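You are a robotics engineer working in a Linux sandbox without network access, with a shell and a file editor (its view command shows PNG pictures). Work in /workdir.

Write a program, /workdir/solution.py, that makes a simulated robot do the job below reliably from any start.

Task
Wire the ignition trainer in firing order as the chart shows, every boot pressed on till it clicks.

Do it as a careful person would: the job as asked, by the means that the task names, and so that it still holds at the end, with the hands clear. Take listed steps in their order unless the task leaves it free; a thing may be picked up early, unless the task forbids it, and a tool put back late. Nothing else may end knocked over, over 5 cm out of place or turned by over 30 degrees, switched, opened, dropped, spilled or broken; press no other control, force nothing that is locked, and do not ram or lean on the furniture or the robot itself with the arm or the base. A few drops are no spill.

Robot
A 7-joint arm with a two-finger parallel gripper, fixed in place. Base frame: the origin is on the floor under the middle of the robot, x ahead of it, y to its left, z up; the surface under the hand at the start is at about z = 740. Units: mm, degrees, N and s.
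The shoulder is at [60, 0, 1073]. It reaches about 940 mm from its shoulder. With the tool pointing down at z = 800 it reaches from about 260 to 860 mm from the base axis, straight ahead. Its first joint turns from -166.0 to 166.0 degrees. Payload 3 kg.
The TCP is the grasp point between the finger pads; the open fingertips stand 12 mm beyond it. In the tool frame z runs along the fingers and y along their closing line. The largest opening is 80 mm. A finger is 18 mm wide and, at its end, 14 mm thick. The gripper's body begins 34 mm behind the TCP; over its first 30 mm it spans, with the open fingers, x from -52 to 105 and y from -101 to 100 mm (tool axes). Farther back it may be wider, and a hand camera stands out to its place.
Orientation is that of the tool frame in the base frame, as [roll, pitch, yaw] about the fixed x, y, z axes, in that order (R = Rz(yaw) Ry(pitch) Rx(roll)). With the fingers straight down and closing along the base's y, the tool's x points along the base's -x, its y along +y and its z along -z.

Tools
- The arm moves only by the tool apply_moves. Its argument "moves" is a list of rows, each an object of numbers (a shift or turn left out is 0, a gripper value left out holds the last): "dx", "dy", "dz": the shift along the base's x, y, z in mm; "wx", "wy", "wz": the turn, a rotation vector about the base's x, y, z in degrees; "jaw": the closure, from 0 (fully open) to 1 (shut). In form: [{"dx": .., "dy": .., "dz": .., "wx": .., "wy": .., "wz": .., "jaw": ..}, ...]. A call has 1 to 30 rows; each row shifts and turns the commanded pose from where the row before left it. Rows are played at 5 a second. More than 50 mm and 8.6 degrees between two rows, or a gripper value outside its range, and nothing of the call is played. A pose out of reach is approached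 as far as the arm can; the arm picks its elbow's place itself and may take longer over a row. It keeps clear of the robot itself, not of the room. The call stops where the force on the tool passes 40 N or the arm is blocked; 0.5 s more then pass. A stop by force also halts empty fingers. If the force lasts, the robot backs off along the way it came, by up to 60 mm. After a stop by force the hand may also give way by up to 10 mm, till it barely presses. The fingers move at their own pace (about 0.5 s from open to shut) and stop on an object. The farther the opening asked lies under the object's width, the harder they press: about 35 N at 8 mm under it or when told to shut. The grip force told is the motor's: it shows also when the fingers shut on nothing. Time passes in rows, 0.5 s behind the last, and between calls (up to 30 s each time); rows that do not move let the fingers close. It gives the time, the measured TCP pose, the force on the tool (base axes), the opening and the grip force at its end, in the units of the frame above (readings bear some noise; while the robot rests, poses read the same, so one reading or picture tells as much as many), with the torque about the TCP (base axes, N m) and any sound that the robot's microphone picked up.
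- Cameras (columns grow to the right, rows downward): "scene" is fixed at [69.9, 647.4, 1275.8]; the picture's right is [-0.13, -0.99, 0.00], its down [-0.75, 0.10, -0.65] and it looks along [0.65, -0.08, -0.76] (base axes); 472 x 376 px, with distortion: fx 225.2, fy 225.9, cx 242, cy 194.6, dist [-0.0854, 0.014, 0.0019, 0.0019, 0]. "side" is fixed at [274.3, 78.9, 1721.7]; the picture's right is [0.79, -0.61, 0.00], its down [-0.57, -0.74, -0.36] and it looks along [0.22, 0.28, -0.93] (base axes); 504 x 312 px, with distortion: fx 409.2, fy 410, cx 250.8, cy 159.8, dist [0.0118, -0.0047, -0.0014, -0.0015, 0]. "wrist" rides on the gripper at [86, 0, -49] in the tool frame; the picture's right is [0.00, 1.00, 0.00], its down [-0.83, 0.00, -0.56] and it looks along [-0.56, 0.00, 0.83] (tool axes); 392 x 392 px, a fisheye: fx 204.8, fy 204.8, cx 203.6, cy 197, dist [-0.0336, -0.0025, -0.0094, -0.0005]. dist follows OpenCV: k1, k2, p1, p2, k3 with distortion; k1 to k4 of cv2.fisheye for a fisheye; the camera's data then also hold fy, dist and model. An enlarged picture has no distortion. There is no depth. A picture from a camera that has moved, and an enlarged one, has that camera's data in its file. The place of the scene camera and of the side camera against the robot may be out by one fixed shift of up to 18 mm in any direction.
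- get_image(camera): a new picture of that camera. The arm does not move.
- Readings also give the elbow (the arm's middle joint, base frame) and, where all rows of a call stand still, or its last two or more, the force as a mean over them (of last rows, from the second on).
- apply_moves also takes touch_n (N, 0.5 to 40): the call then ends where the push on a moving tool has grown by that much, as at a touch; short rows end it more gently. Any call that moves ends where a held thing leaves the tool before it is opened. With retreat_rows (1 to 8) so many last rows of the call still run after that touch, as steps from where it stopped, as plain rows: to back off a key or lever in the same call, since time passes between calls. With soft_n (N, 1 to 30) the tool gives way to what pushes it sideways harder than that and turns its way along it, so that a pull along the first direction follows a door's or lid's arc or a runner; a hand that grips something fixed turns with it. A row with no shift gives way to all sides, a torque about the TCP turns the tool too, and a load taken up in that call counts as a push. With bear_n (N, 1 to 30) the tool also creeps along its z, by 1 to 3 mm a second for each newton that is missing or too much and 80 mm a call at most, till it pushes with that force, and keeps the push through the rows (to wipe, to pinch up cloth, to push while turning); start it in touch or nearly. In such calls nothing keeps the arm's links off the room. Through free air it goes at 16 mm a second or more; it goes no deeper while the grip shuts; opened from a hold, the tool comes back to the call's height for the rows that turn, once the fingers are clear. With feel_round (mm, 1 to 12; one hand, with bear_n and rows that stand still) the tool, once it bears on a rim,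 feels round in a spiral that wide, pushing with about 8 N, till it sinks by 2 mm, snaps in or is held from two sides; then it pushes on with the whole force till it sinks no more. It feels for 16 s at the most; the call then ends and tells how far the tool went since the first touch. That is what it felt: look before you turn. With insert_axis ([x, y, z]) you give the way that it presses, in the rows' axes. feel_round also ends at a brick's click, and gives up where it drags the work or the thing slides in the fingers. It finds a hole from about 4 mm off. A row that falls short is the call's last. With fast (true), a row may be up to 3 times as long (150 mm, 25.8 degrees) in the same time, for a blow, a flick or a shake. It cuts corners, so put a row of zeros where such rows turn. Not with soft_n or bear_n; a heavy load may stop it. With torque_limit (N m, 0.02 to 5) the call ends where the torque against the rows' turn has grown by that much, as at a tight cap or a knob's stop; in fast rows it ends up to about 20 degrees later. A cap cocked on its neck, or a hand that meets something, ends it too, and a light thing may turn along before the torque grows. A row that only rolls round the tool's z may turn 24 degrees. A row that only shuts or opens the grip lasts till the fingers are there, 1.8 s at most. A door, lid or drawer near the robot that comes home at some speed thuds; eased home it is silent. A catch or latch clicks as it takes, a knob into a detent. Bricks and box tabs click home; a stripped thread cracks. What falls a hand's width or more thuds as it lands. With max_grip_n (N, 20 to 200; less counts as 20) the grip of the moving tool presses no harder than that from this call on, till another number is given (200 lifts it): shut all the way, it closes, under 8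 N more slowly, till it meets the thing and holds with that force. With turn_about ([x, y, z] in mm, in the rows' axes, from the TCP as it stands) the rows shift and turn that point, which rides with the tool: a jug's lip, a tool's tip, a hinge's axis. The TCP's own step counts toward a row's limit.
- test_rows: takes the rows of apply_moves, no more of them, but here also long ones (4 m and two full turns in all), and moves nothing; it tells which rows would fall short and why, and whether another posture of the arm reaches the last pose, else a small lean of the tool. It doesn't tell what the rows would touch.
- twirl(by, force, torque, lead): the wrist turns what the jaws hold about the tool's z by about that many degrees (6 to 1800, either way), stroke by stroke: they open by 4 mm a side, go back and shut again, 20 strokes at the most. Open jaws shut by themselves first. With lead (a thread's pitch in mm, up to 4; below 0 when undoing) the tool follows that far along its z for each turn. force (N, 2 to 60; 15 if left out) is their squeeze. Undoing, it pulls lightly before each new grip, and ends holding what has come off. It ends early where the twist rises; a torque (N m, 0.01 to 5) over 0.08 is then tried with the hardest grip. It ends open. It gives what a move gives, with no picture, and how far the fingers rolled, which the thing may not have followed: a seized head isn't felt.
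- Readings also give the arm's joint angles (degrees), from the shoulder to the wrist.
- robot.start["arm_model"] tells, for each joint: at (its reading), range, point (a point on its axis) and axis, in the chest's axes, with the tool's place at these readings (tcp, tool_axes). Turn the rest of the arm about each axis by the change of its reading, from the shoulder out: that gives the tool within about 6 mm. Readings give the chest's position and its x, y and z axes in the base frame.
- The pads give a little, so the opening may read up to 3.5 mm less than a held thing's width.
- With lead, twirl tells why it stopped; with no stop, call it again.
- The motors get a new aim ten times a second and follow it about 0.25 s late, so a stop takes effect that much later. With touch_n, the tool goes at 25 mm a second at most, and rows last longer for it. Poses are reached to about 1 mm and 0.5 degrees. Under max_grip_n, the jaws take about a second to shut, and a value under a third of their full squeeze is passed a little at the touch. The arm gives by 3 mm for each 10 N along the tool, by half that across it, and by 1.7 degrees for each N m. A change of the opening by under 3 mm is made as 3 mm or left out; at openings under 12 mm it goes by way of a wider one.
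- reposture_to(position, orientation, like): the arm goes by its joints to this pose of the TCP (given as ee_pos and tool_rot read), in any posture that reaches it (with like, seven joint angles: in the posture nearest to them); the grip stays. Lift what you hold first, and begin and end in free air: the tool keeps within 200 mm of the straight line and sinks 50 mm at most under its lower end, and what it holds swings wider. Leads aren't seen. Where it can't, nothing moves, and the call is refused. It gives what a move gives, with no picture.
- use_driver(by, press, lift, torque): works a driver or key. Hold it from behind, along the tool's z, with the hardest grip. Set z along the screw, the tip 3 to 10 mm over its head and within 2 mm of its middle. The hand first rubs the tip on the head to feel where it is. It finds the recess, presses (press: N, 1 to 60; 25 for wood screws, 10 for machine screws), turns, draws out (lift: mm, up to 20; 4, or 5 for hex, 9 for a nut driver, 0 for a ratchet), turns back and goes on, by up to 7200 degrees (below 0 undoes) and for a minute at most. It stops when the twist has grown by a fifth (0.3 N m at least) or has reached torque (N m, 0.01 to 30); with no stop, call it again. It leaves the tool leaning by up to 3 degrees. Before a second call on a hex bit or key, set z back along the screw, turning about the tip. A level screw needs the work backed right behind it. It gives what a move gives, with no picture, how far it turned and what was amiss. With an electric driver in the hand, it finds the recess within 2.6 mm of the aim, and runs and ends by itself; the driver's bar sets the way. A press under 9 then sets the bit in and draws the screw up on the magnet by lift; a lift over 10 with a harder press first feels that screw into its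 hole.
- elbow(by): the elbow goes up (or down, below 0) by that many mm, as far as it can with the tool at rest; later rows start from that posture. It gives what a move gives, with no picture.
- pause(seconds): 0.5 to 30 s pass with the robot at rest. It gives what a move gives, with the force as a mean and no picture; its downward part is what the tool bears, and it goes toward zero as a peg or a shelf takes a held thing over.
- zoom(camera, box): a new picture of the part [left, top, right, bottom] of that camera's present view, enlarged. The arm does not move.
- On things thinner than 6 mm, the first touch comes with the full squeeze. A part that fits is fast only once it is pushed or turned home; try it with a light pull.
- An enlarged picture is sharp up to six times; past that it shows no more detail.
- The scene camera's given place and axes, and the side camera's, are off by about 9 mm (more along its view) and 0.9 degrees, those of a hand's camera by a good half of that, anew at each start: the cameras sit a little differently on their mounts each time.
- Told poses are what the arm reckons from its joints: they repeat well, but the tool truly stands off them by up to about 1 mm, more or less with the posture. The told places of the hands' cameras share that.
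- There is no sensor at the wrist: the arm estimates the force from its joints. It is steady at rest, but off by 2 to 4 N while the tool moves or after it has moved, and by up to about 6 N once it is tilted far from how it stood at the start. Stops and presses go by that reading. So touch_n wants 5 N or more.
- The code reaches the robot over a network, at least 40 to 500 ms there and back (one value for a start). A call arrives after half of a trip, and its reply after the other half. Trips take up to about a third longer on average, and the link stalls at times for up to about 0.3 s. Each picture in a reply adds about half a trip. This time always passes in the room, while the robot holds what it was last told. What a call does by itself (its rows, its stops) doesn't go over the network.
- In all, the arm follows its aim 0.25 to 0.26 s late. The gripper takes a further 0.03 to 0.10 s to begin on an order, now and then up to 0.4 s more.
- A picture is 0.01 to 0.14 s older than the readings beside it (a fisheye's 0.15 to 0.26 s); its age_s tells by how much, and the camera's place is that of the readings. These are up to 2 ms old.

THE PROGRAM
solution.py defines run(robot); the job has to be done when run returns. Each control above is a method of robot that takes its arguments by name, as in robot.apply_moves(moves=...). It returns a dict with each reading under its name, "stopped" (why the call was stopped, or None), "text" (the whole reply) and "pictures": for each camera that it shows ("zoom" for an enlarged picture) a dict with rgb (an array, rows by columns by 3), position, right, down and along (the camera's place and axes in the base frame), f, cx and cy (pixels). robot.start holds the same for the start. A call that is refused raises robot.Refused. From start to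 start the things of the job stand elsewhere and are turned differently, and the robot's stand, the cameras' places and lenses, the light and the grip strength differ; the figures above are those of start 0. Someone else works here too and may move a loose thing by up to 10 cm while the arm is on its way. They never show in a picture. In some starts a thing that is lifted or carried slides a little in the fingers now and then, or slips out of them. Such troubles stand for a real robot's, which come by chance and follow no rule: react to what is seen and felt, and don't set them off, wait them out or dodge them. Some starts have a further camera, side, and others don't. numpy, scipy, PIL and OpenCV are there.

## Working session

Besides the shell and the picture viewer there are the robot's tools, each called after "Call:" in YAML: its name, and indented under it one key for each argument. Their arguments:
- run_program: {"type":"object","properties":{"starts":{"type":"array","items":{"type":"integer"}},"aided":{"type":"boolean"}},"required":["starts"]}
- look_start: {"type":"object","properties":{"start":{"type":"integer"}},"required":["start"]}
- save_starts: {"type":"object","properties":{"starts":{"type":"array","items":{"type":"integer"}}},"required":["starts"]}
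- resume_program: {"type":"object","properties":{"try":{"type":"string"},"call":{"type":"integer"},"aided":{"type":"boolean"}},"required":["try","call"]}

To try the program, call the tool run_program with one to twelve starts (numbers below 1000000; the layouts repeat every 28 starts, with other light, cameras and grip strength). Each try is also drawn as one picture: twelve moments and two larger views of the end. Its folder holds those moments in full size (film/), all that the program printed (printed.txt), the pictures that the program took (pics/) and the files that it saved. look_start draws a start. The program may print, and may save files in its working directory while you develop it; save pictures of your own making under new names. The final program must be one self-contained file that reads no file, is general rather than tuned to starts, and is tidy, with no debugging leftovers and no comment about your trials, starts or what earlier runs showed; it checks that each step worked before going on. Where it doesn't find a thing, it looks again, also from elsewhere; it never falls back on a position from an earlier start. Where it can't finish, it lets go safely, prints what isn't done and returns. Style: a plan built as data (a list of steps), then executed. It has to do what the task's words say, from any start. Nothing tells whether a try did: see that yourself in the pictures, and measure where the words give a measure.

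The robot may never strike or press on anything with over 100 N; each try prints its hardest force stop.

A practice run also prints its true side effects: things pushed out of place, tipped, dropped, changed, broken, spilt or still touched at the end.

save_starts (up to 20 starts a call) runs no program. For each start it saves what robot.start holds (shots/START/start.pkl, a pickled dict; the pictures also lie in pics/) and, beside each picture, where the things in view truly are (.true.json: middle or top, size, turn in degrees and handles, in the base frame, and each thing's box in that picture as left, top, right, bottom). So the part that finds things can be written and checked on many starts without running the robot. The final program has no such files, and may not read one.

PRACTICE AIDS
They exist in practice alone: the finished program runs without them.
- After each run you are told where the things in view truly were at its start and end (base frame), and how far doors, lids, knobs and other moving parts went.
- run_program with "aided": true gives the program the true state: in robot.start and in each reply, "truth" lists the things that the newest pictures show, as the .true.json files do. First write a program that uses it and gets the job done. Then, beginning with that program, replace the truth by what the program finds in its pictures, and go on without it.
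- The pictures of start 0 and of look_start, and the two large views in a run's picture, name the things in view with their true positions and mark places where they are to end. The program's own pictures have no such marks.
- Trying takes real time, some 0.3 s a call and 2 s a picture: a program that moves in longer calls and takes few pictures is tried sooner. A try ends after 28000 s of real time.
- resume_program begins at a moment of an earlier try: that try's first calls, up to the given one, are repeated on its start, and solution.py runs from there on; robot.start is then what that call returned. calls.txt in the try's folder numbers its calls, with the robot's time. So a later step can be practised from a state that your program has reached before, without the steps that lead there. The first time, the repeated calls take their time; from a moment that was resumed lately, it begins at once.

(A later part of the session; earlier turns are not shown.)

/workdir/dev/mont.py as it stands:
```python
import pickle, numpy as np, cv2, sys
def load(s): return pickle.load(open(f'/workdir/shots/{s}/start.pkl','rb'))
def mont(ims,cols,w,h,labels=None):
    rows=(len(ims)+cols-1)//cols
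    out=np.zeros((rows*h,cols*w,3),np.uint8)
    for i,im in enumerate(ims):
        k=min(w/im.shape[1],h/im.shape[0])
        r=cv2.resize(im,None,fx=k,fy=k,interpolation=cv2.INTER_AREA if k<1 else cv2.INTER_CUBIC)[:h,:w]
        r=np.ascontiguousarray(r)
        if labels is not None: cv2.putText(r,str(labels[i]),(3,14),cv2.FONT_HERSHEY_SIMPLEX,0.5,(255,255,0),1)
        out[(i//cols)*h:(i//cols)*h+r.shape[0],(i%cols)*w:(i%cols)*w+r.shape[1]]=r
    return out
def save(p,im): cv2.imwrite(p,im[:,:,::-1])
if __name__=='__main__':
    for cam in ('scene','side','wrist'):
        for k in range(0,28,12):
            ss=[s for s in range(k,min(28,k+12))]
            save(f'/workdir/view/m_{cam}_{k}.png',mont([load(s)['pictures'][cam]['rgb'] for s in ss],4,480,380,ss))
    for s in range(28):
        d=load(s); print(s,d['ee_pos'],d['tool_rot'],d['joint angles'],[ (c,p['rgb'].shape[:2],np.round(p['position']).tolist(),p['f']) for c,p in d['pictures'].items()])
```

View /workdir/view/a.png

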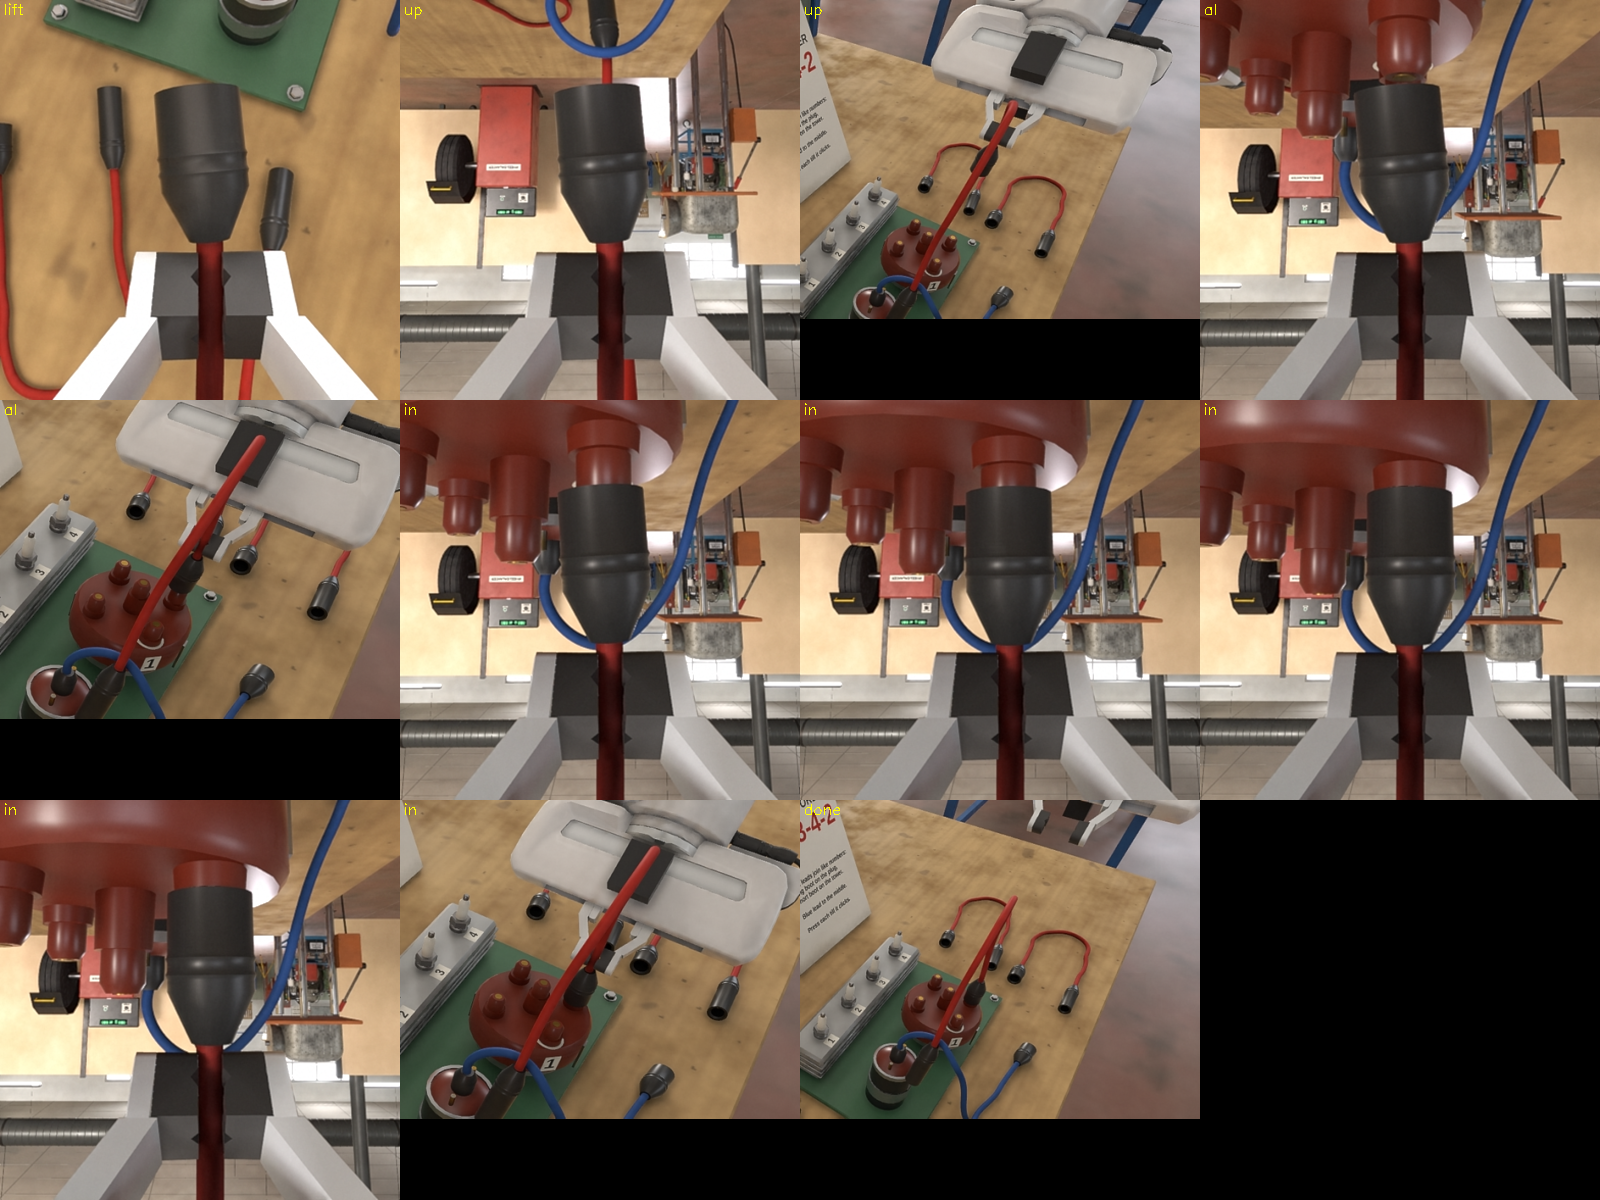

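```bash
cd /workdir/dev; cat > t0.py <<'E'
from mont import *
from base import *
import json
d=load(0); print(d['arm_model']); print(d.keys())
for s in range(28):
    T={}
    for c in ('scene','side','wrist'):
        try:
            for t in json.load(open(f'/workdir/shots/{s}/pics/000_{c}.true.json')): T[(t['name'],tuple(t['centre']))]=t
        except Exception as e: pass
    cl=[t for t in T.values() if t['name']=='coil lead'][0]; ch=[t for t in T.values() if t['name']=='chart'][0]
    coil=np.array(cl['corners'][0]); c=coil+125*U-10*V
    L=lambda P:np.round([(np.array(P)-c)@U,(np.array(P)-c)@V]).astype(int).tolist()
    print(s,c[:2].round(),'chart',L(ch['centre']),ch['yaw'],ch['size'],'blue',L(cl['corners'][-1]),[ (t['name'][0],L(t['centre'])) for t in T.values() if 'boot' in t['name']], 'side' in load(s)['pictures'])
E
ls ../shots/0 ../shots/0/pics; python t0.py
```

```text
../shots/0:
pics
start.pkl

../shots/0/pics:
000_scene.json
000_scene.png
000_scene.true.json
000_side.json
000_side.png
000_side.true.json
000_wrist.json
000_wrist.png
000_wrist.true.json
{'at': [55.35, -4.37, 0.46, 122.25, 0.06, 62.16, 55.78], 'range': [[-164.0, 164.0], [-99.0, 99.0], [-164.0, 164.0], [6.0, 174.0], [-164.0, 164.0], [-33.0, 179.0], [-209.0, 119.0]], 'point': [[60.0, 0.0, 0.0], [60.0, 0.0, 0.0], [46.3, -19.8, 315.1], [92.6, 48.3, 321.4], [305.1, 360.9, 214.7], [305.1, 360.9, 214.7], [354.5, 433.6, 107.6]], 'axis': [[0.0, 0.0, 1.0], [-0.8226, 0.5686, 0.0], [-0.0433, -0.0626, 0.9971], [-0.8271, 0.5621, -0.0006], [0.4971, 0.7309, -0.4677], [-0.8268, 0.5625, 0.0003], [-0.0007, -0.0004, -1.0]], 'slides': [False, False, False, False, False, False, False], 'tcp': [354.4, 433.5, 7.6], 'tool_axes': [[-1.0, 0.0001, 0.0007], [0.0001, 1.0, -0.0004], [-0.0007, -0.0004, -1.0]]}
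dict_keys(['stopped', 'text', 't', 'ee_pos', 'tool_rot', 'ft_force', 'wrist_torque', 'grip_width', 'grasp_force', 'joint angles', 'elbow', 'chest position', 'chest axes', 'pictures', 'arm_model'])Traceback (most recent call last):
  File "/workdir/dev/t0.py", line 11, in <module>
    cl=[t for t in T.values() if t['name']=='coil lead'][0]; ch=[t for t in T.values() if t['name']=='chart'][0]
       ~~~~~~~~~~~~~~~~~~~~~~~~~~~~~~~~~~~~~~~~~~~~~~~~~^^^
IndexError: list index out of range
```

```bash
cd /workdir/dev; head -c 1500 ../shots/0/pics/000_side.true.json
```

```text
{"time_s": 0.0, "things": [{"name": "plug lead", "centre": [172.0, 555.0, 745.0], "corners": [[266.0, 555.0, 751.0], [134.0, 611.0, 743.0], [111.0, 549.0, 743.0], [226.0, 481.0, 749.0]], "top_z": 751.0, "box": [68, 161, 129, 202]}, {"name": "long boot", "centre": [251.0, 469.0, 749.0], "size": [18.0, 18.0, 60.0], "yaw": 66.0, "tilt": 90, "foot_top_z": [740.0, 758.0], "box": [129, 185, 155, 196]}, {"name": "short boot", "centre": [281.0, 548.0, 751.0], "size": [22.0, 22.0, 36.0], "yaw": -151.0, "tilt": 90, "foot_top_z": [740.0, 762.0], "box": [127, 155, 143, 165]}, {"name": "plug lead", "centre": [622.0, 78.0, 745.0], "corners": [[678.0, 69.0, 743.0], [589.0, 167.0, 751.0], [534.0, 104.0, 749.0], [644.0, 16.0, 743.0]], "top_z": 751.0, "box": [327, 201, 391, 243]}, {"name": "long boot", "centre": [514.0, 123.0, 749.0], "size": [18.0, 18.0, 60.0], "yaw": -157.0, "tilt": 90, "foot_top_z": [740.0, 758.0], "box": [301, 231, 327, 241]}, {"name": "short boot", "centre": [578.0, 178.0, 751.0], "size": [22.0, 22.0, 36.0], "yaw": 53.0, "tilt": 90, "foot_top_z": [740.0, 762.0], "box": [312, 196, 327, 206]}, {"name": "plug lead", "centre": [257.0, 671.0, 745.0], "corners": [[351.0, 681.0, 751.0], [214.0, 721.0, 743.0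], [198.0, 658.0, 743.0], [319.0, 603.0, 749.0]], "top_z": 751.0, "box": [79, 143, 119, 152]}, {"name": "long boot", "centre": [345.0, 593.0, 749.0], "size": [18.0, 18.0, 60.0], "yaw": 72.0, "tilt": 90, "foot_top_z": [740.0, 758.0]}, {"name": "short boot", "centre": [366.0, 67
```

```bash
cd /workdir/dev; sed -i "s/for t in json.load(open(f'\/workdir\/shots\/{s}\/pics\/000_{c}.true.json')):/for t in json.load(open(f'\/workdir\/shots\/{s}\/pics\/000_{c}.true.json'))['things']:/; s/^d=load(0).*//" t0.py; python t0.py
```

```text
Traceback (most recent call last):
  File "/workdir/dev/t0.py", line 11, in <module>
    cl=[t for t in T.values() if t['name']=='coil lead'][0]; ch=[t for t in T.values() if t['name']=='chart'][0]
                                                                ~~~~~~~~~~~~~~~~~~~~~~~~~~~~~~~~~~~~~~~~~~~~~^^^
IndexError: list index out of range
```

```bash
cd /workdir/dev; python - <<'E'
import json
for c in ('scene','side','wrist'):
    for s in (0,1,2): print(c,s,[(t['name']) for t in json.load(open(f'/workdir/shots/{s}/pics/000_{c}.true.json'))['things']] if __import__('os').path.exists(f'/workdir/shots/{s}/pics/000_{c}.true.json') else None)
E
grep -rh "'chart'" ../runs/*/printed.txt | head -3
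```

```text
scene 0 ['plug lead', 'long boot', 'short boot', 'plug lead', 'long boot', 'short boot', 'plug lead', 'long boot', 'short boot', 'plug lead', 'long boot', 'short boot', 'coil lead', 'short boot']
scene 1 ['plug lead', 'long boot', 'short boot', 'plug lead', 'long boot', 'short boot', 'plug lead', 'long boot', 'short boot', 'plug lead', 'long boot', 'short boot', 'coil lead', 'short boot']
scene 2 ['plug lead', 'long boot', 'short boot', 'plug lead', 'long boot', 'short boot', 'plug lead', 'long boot', 'short boot', 'plug lead', 'long boot', 'short boot', 'coil lead', 'short boot']
side 0 ['plug lead', 'long boot', 'short boot', 'plug lead', 'long boot', 'short boot', 'plug lead', 'long boot', 'short boot', 'plug lead', 'long boot', 'short boot', 'coil lead', 'short boot']
side 1 ['plug lead', 'long boot', 'short boot', 'plug lead', 'long boot', 'short boot', 'plug lead', 'long boot', 'short boot', 'plug lead', 'long boot', 'short boot', 'coil lead', 'short boot']
side 2 ['plug lead', 'long boot', 'short boot', 'plug lead', 'long boot', 'short boot', 'plug lead', 'long boot', 'short boot', 'plug lead', 'long boot', 'short boot', 'coil lead', 'short boot']
wrist 0 ['plug lead', 'long boot', 'short boot', 'plug lead', 'long boot', 'short boot', 'plug lead', 'long boot', 'short boot', 'plug lead', 'long boot', 'short boot', 'coil lead', 'short boot']
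wrist 1 ['plug lead', 'long boot', 'short boot', 'plug lead', 'long boot', 'short boot', 'plug lead', 'long boot', 'short boot', 'plug lead', 'long boot', 'short boot', 'coil lead', 'short boot']
wrist 2 ['plug lead', 'long boot', 'short boot', 'plug lead', 'long boot', 'short boot', 'plug lead', 'long boot', 'short boot', 'plug lead', 'long boot', 'short boot', 'coil lead', 'short boot']
hang {'name': 'chart', 'centre': [703.0, 590.0, 873.0], 'yaw': -47.0, 'tilt': 0, 'foot_top_z': [740.0, 1005.0]}
hang {'name': 'chart', 'centre': [703.0, 590.0, 873.0], 'yaw': -47.0, 'tilt': 0, 'foot_top_z': [740.0, 1005.0]}
grip {'name': 'chart', 'centre': [703.0, 590.0, 873.0], 'yaw': -47.0, 'tilt': 0, 'foot_top_z': [740.0, 1005.0]}
```

```bash
cd /workdir/dev; sed -i "s/; ch=.*//; s/'chart',L(ch\['centre'\]),ch\['yaw'\],ch\['size'\],//" t0.py; python t0.py; python - <<'E'
from mont import *
ss=[0,1,2,3,5,7,9,16,21]
save('/workdir/view/a.png',mont([load(s)['pictures']['scene']['rgb'] for s in ss],3,560,440,ss))
E
```

```text
0 [464. 366.] blue [31, -114] [('l', [-224, -78]), ('s', [-259, -1]), ('l', [207, -136]), ('s', [213, -52]), ('l', [-245, 76]), ('s', [-288, 149]), ('l', [233, -8]), ('s', [229, 76]), ('s', [47, -117])] True
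1 [393. 366.] blue [51, -126] [('l', [-252, -47]), ('s', [-276, 33]), ('l', [205, -100]), ('s', [185, -18]), ('l', [-253, 138]), ('s', [-255, 222]), ('l', [235, 93]), ('s', [230, 177]), ('s', [67, -127])] True
2 [464. 366.] blue [-2, -119] [('l', [-277, -32]), ('s', [-282, 52]), ('l', [216, -114]), ('s', [209, -30]), ('l', [-256, 124]), ('s', [-278, 205]), ('l', [249, 131]), ('s', [237, 214]), ('s', [14, -118])] True
3 [464. 366.] blue [9, -90] [('l', [-241, -86]), ('s', [-260, -5]), ('l', [210, -96]), ('s', [210, -11]), ('l', [-249, 87]), ('s', [-266, 170]), ('l', [248, 83]), ('s', [271, 164]), ('s', [26, -91])] True
4 [393. 366.] blue [-13, -107] [('l', [-245, -150]), ('s', [-256, -66]), ('l', [216, -127]), ('s', [235, -46]), ('l', [-283, -16]), ('s', [-320, 59]), ('l', [260, 88]), ('s', [256, 172]), ('s', [4, -109])] True
5 [287. 401.] blue [14, -101] [('l', [-249, -78]), ('s', [-280, 1]), ('l', [227, -85]), ('s', [256, -6]), ('l', [-262, 95]), ('s', [-226, 172]), ('l', [234, 88]), ('s', [261, 167]), ('s', [30, -102])] True
6 [393. 366.] blue [38, -98] [('l', [-290, -46]), ('s', [-316, 34]), ('l', [234, -135]), ('s', [193, -61]), ('l', [-247, 59]), ('s', [-249, 143]), ('l', [205, 137]), ('s', [253, 206]), ('s', [54, -98])] True
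7 [393. 295.] blue [59, -99] [('l', [-306, -51]), ('s', [-269, 24]), ('l', [176, -94]), ('s', [235, -33]), ('l', [-256, 132]), ('s', [-283, 197]), ('l', [252, 91]), ('s', [250, 175]), ('s', [74, -99])] True
8 [464. 224.] blue [28, -134] [('l', [-300, -41]), ('s', [-312, 42]), ('l', [244, -78]), ('s', [234, 6]), ('l', [-246, 158]), ('s', [-242, 241]), ('l', [275, 91]), ('s', [247, 171]), ('s', [43, -133])] True
9 [464. 295.] blue [-14, -128] [('l', [-301, -74]), ('s', [-271, 4]), ('l', [161, -150]), ('s', [188, -70]), ('l', [-283, 117]), ('s', [-312, 196]), ('l', [217, 87]), ('s', [229, 171]), ('s', [2, -129])] True
10 [499. 401.] blue [37, -104] [('l', [-248, -153]), ('s', [-267, -70]), ('l', [217, -126]), ('s', [187, -47]), ('l', [-296, 61]), ('s', [-297, 145]), ('l', [223, 10]), ('s', [201, 91]), ('s', [52, -105])] True
11 [499. 331.] blue [19, -130] [('l', [-286, -37]), ('s', [-323, 38]), ('l', [250, -32]), ('s', [242, 52]), ('l', [-184, 198]), ('s', [-220, 274]), ('l', [227, 140]), ('s', [261, 218]), ('s', [35, -131])] True
12 [535. 295.] blue [0, -124] [('l', [-276, -102]), ('s', [-283, -18]), ('l', [207, -101]), ('s', [261, -37]), ('l', [-244, 113]), ('s', [-253, 197]), ('l', [200, 67]), ('s', [184, 151]), ('s', [16, -126])] True
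13 [499. 331.] blue [-14, -97] [('l', [-252, -27]), ('s', [-299, 44]), ('l', [213, -85]), ('s', [248, -8]), ('l', [-246, 107]), ('s', [-209, 183]), ('l', [236, 117]), ('s', [248, 200]), ('s', [2, -98])] True
14 [429. 331.] blue [57, -110] [('l', [-270, -61]), ('s', [-248, 20]), ('l', [160, -111]), ('s', [214, -46]), ('l', [-234, 174]), ('s', [-249, 257]), ('l', [214, 77]), ('s', [180, 156]), ('s', [73, -107])] True
15 [499. 260.] blue [36, -126] [('l', [-228, -112]), ('s', [-270, -39]), ('l', [260, -69]), ('s', [226, 9]), ('l', [-261, 99]), ('s', [-285, 180]), ('l', [250, 97]), ('s', [261, 181]), ('s', [52, -127])] True
16 [393. 366.] blue [5, -97] [('l', [-284, -40]), ('s', [-206, 35]), ('l', [203, -31]), ('s', [210, 54]), ('l', [-234, 154]), ('s', [-253, 175]), ('l', [217, 166]), ('s', [241, 247]), ('s', [21, -97])] True
17 [499. 331.] blue [-5, -93] [('l', [-286, -105]), ('s', [-288, -21]), ('l', [246, -61]), ('s', [203, 11]), ('l', [-242, 177]), ('s', [-237, 261]), ('l', [215, 94]), ('s', [211, 179]), ('s', [12, -95])] True
18 [464. 295.] blue [50, -127] [('l', [-228, -83]), ('s', [-278, -16]), ('l', [208, -35]), ('s', [241, 43]), ('l', [-237, 52]), ('s', [-228, 136]), ('l', [209, 115]), ('s', [200, 200]), ('s', [66, -126])] True
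19 [499. 260.] blue [17, -95] [('l', [-261, -40]), ('s', [-233, 39]), ('l', [237, -48]), ('s', [227, 35]), ('l', [-228, 170]), ('s', [-269, 244]), ('l', [262, 80]), ('s', [262, 163]), ('s', [33, -95])] True
20 [429. 260.] blue [57, -110] [('l', [-258, -140]), ('s', [-240, -58]), ('l', [217, -143]), ('s', [230, -59]), ('l', [-272, 72]), ('s', [-262, 156]), ('l', [246, -3]), ('s', [205, 71]), ('s', [74, -111])] True
21 [570. 260.] blue [42, -130] [('l', [-207, -102]), ('s', [-245, -27]), ('l', [231, -36]), ('s', [193, 40]), ('l', [-258, 109]), ('s', [-238, 191]), ('l', [240, 126]), ('s', [281, 173]), ('s', [58, -129])] True
22 [393. 295.] blue [54, -117] [('l', [-247, -117]), ('s', [-283, -40]), ('l', [204, -135]), ('s', [199, -51]), ('l', [-245, 120]), ('s', [-290, 190]), ('l', [222, 87]), ('s', [209, 171]), ('s', [71, -115])] True
23 [464. 366.] blue [-5, -114] [('l', [-228, -73]), ('s', [-270, -1]), ('l', [238, -131]), ('s', [231, -47]), ('l', [-210, 212]), ('s', [-249, 286]), ('l', [214, 97]), ('s', [254, 171]), ('s', [11, -116])] True
24 [464. 366.] blue [13, -108] [('l', [-240, -111]), ('s', [-292, -44]), ('l', [200, -52]), ('s', [224, 28]), ('l', [-276, 64]), ('s', [-238, 140]), ('l', [198, 145]), ('s', [203, 229]), ('s', [28, -110])] True
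25 [464. 366.] blue [-15, -136] [('l', [-232, -98]), ('s', [-256, -18]), ('l', [243, -57]), ('s', [279, 19]), ('l', [-266, 55]), ('s', [-285, 137]), ('l', [216, 88]), ('s', [214, 172]), ('s', [1, -137])] True
26 [499. 331.] blue [-4, -138] [('l', [-219, -145]), ('s', [-222, -60]), ('l', [192, -118]), ('s', [207, -35]), ('l', [-265, 71]), ('s', [-232, 148]), ('l', [238, 114]), ('s', [246, 198]), ('s', [12, -136])] True
27 [429. 331.] blue [43, -124] [('l', [-272, -10]), ('s', [-316, 62]), ('l', [219, -93]), ('s', [217, -8]), ('l', [-209, 192]), ('s', [-262, 257]), ('l', [198, 96]), ('s', [245, 166]), ('s', [60, -125])] True
```

View /workdir/view/a.png

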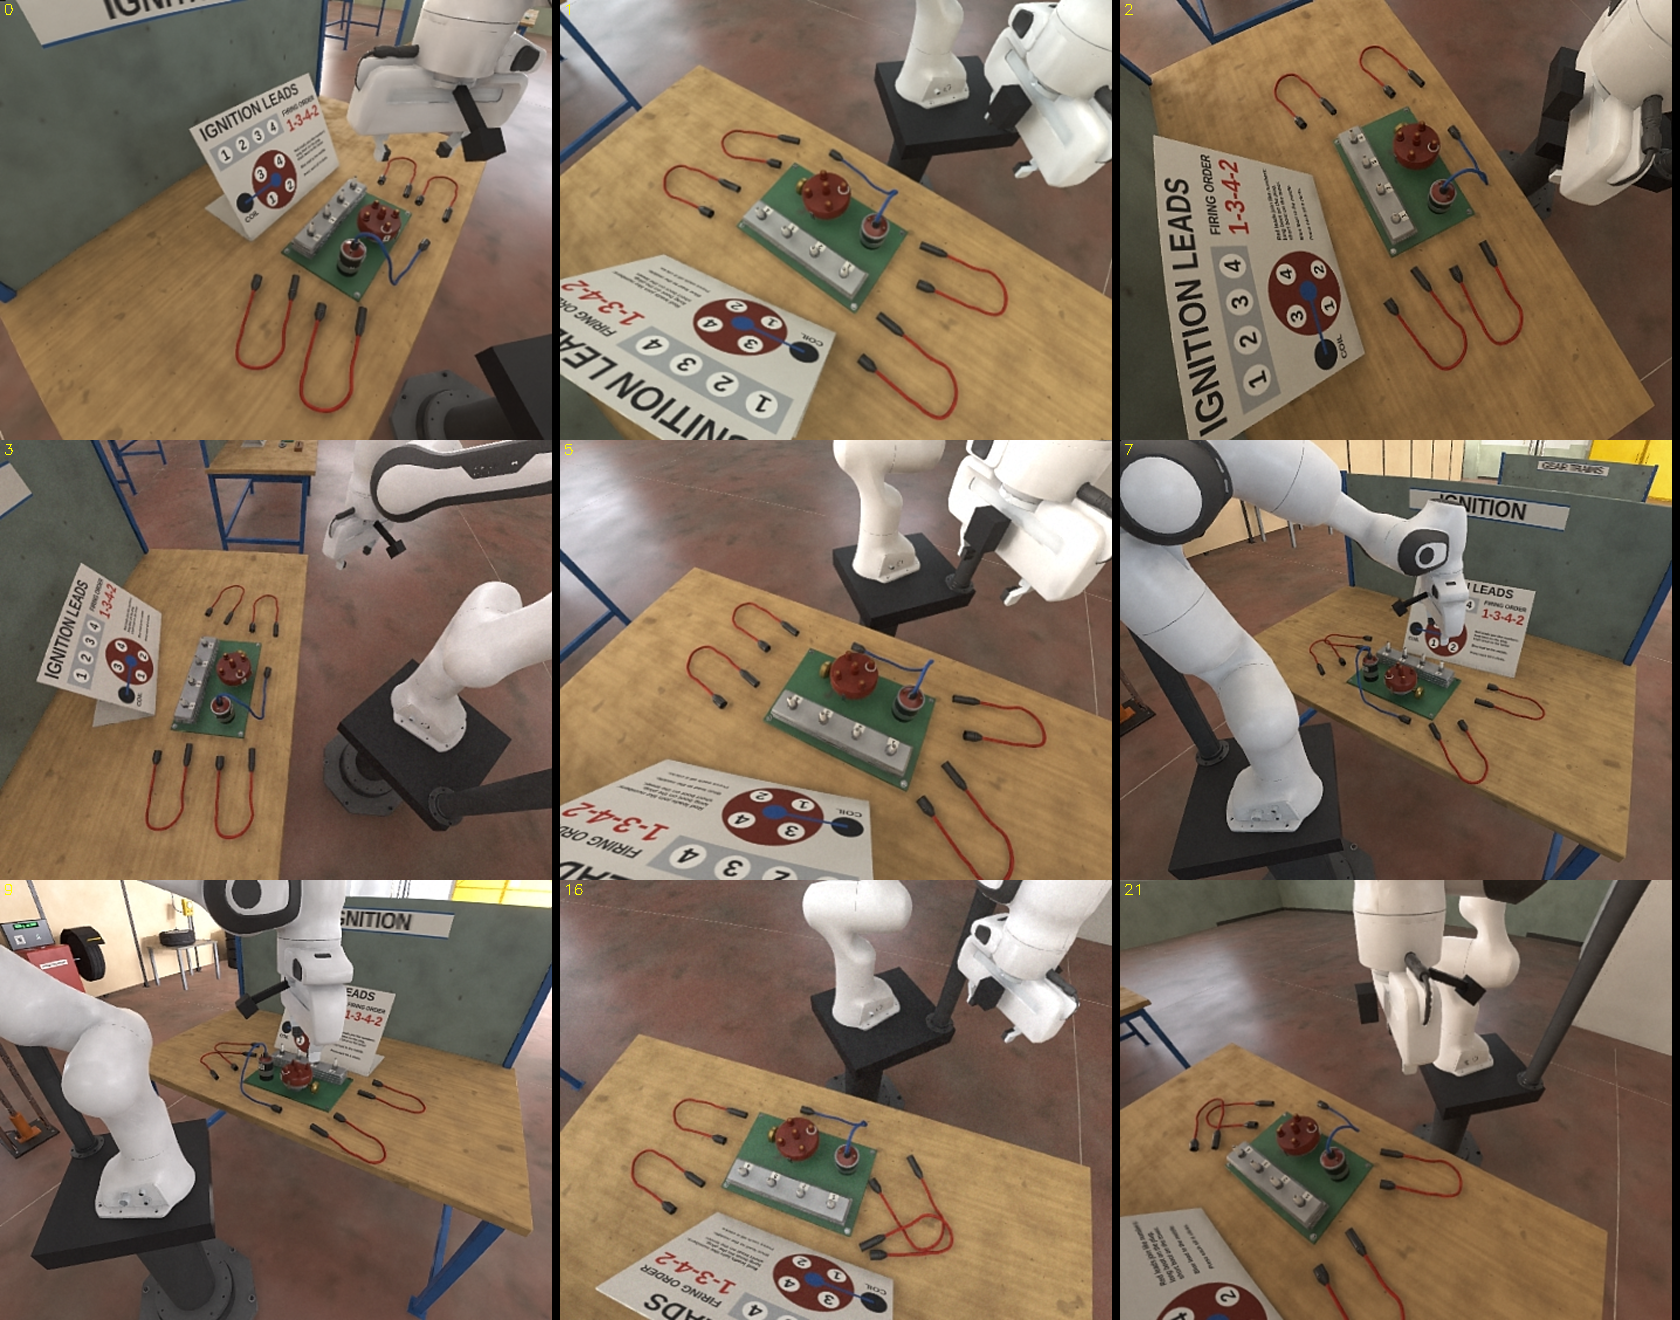

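```bash
cd /workdir/dev; python - <<'E'
from mont import *
ss=list(range(28))
save('/workdir/view/a.png',mont([load(s)['pictures']['wrist']['rgb'] for s in ss],7,250,250,ss))
for s in ss:
    d=load(s); p=d['pictures']['wrist']; print(s,d['ee_pos'],d['tool_rot'],p['rgb'].shape,p['f'],p['cx'],p['cy'],d['pictures']['scene']['rgb'].shape, np.round(np.array(p['position'])-d['ee_pos']))
E
```

```text
0 [354.3, 433.4, 1080.6] [180.0, 0.0, 180.0] (392, 392, 3) 204.8 203.6 197.0 (376, 472, 3) [-86.   0.  50.]
1 [139.3, 440.6, 1014.4] [180.0, 0.0, -180.0] (392, 392, 3) 204.8 203.6 197.0 (376, 472, 3) [-86.   0.  49.]
2 [259.9, 429.7, 1018.9] [180.0, 0.0, 180.0] (392, 392, 3) 204.8 203.6 197.0 (376, 472, 3) [-86.  -0.  49.]
3 [375.5, 30.5, 1078.2] [-180.0, 0.0, 180.0] (392, 392, 3) 204.8 203.6 197.0 (376, 472, 3) [-86.   0.  49.]
4 [333.2, 415.6, 1115.7] [-179.9, 0.0, -180.0] (392, 392, 3) 204.8 203.6 197.0 (376, 472, 3) [-86.   0.  50.]
5 [127.4, 446.7, 1065.1] [180.0, 0.0, -180.0] (392, 392, 3) 204.8 203.6 197.0 (376, 472, 3) [-86.  -0.  50.]
6 [60.7, 540.2, 1085.3] [-180.0, 0.0, 180.0] (392, 392, 3) 204.8 203.6 197.0 (376, 472, 3) [-86.   0.  49.]
7 [455.8, 166.6, 1048.3] [180.0, 0.0, 180.0] (392, 392, 3) 204.8 203.6 197.0 (376, 472, 3) [-87.  -0.  50.]
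8 [399.5, 274.7, 1023.9] [-180.0, 0.0, -180.0] (392, 392, 3) 204.8 203.6 197.0 (376, 472, 3) [-86.   0.  50.]
9 [374.9, -46.0, 1083.0] [179.9, 0.1, -180.0] (392, 392, 3) 204.8 203.6 197.0 (376, 472, 3) [-86.   0.  50.]
10 [430.1, 224.0, 1087.5] [-180.0, -0.1, 180.0] (392, 392, 3) 204.8 203.6 197.0 (376, 472, 3) [-86.   0.  50.]
11 [119.5, 496.7, 1047.1] [180.0, 0.0, -180.0] (392, 392, 3) 204.8 203.6 197.0 (376, 472, 3) [-86.  -0.  50.]
12 [411.6, 279.7, 1104.2] [-179.9, -0.1, 180.0] (392, 392, 3) 204.8 203.6 197.0 (376, 472, 3) [-86.   0.  50.]
13 [352.0, 187.9, 1117.4] [-179.9, -0.1, -179.9] (392, 392, 3) 204.8 203.6 197.0 (376, 472, 3) [-86.   0.  50.]
14 [220.7, 508.8, 1100.0] [-180.0, 0.1, 180.0] (392, 392, 3) 204.8 203.6 197.0 (376, 472, 3) [-86.  -0.  49.]
15 [481.8, -110.1, 1118.2] [180.0, 0.0, -179.9] (392, 392, 3) 204.8 203.6 197.0 (376, 472, 3) [-86.   0.  50.]
16 [12.1, 421.0, 1077.3] [-180.0, 0.0, -180.0] (392, 392, 3) 204.8 203.6 197.0 (376, 472, 3) [-86.   0.  50.]
17 [359.2, 428.9, 1019.2] [-179.9, 0.0, -179.7] (392, 392, 3) 204.8 203.6 197.0 (376, 472, 3) [-86.  -0.  50.]
18 [478.9, 215.4, 1096.1] [-180.0, 0.0, -180.0] (392, 392, 3) 204.8 203.6 197.0 (376, 472, 3) [-86.   0.  50.]
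19 [147.0, 369.4, 1058.1] [180.0, 0.0, -180.0] (392, 392, 3) 204.8 203.6 197.0 (376, 472, 3) [-86.  -0.  50.]
20 [396.4, 74.7, 1035.6] [-180.0, 0.1, 180.0] (392, 392, 3) 204.8 203.6 197.0 (376, 472, 3) [-86.  -0.  49.]
21 [331.0, 355.0, 1089.6] [180.0, 0.0, -180.0] (392, 392, 3) 204.8 203.6 197.0 (376, 472, 3) [-86.  -0.  50.]
22 [188.9, 336.1, 1099.9] [180.0, 0.0, -180.0] (392, 392, 3) 204.8 203.6 197.0 (376, 472, 3) [-86.  -0.  50.]
23 [395.7, 109.2, 1107.8] [180.0, 0.1, -179.9] (392, 392, 3) 204.8 203.6 197.0 (376, 472, 3) [-86.  -0.  49.]
24 [412.3, 272.3, 1072.5] [-180.0, 0.0, -180.0] (392, 392, 3) 204.8 203.6 197.0 (376, 472, 3) [-86.  -0.  49.]
25 [228.5, 315.8, 1021.4] [180.0, 0.0, -179.9] (392, 392, 3) 204.8 203.6 197.0 (376, 472, 3) [-86.   0.  50.]
26 [238.2, 361.5, 1036.5] [-180.0, 0.0, -179.9] (392, 392, 3) 204.8 203.6 197.0 (376, 472, 3) [-86.   0.  50.]
27 [223.9, 482.6, 1039.0] [180.0, 0.0, -180.0] (392, 392, 3) 204.8 203.6 197.0 (376, 472, 3) [-86.  -0.  50.]
```

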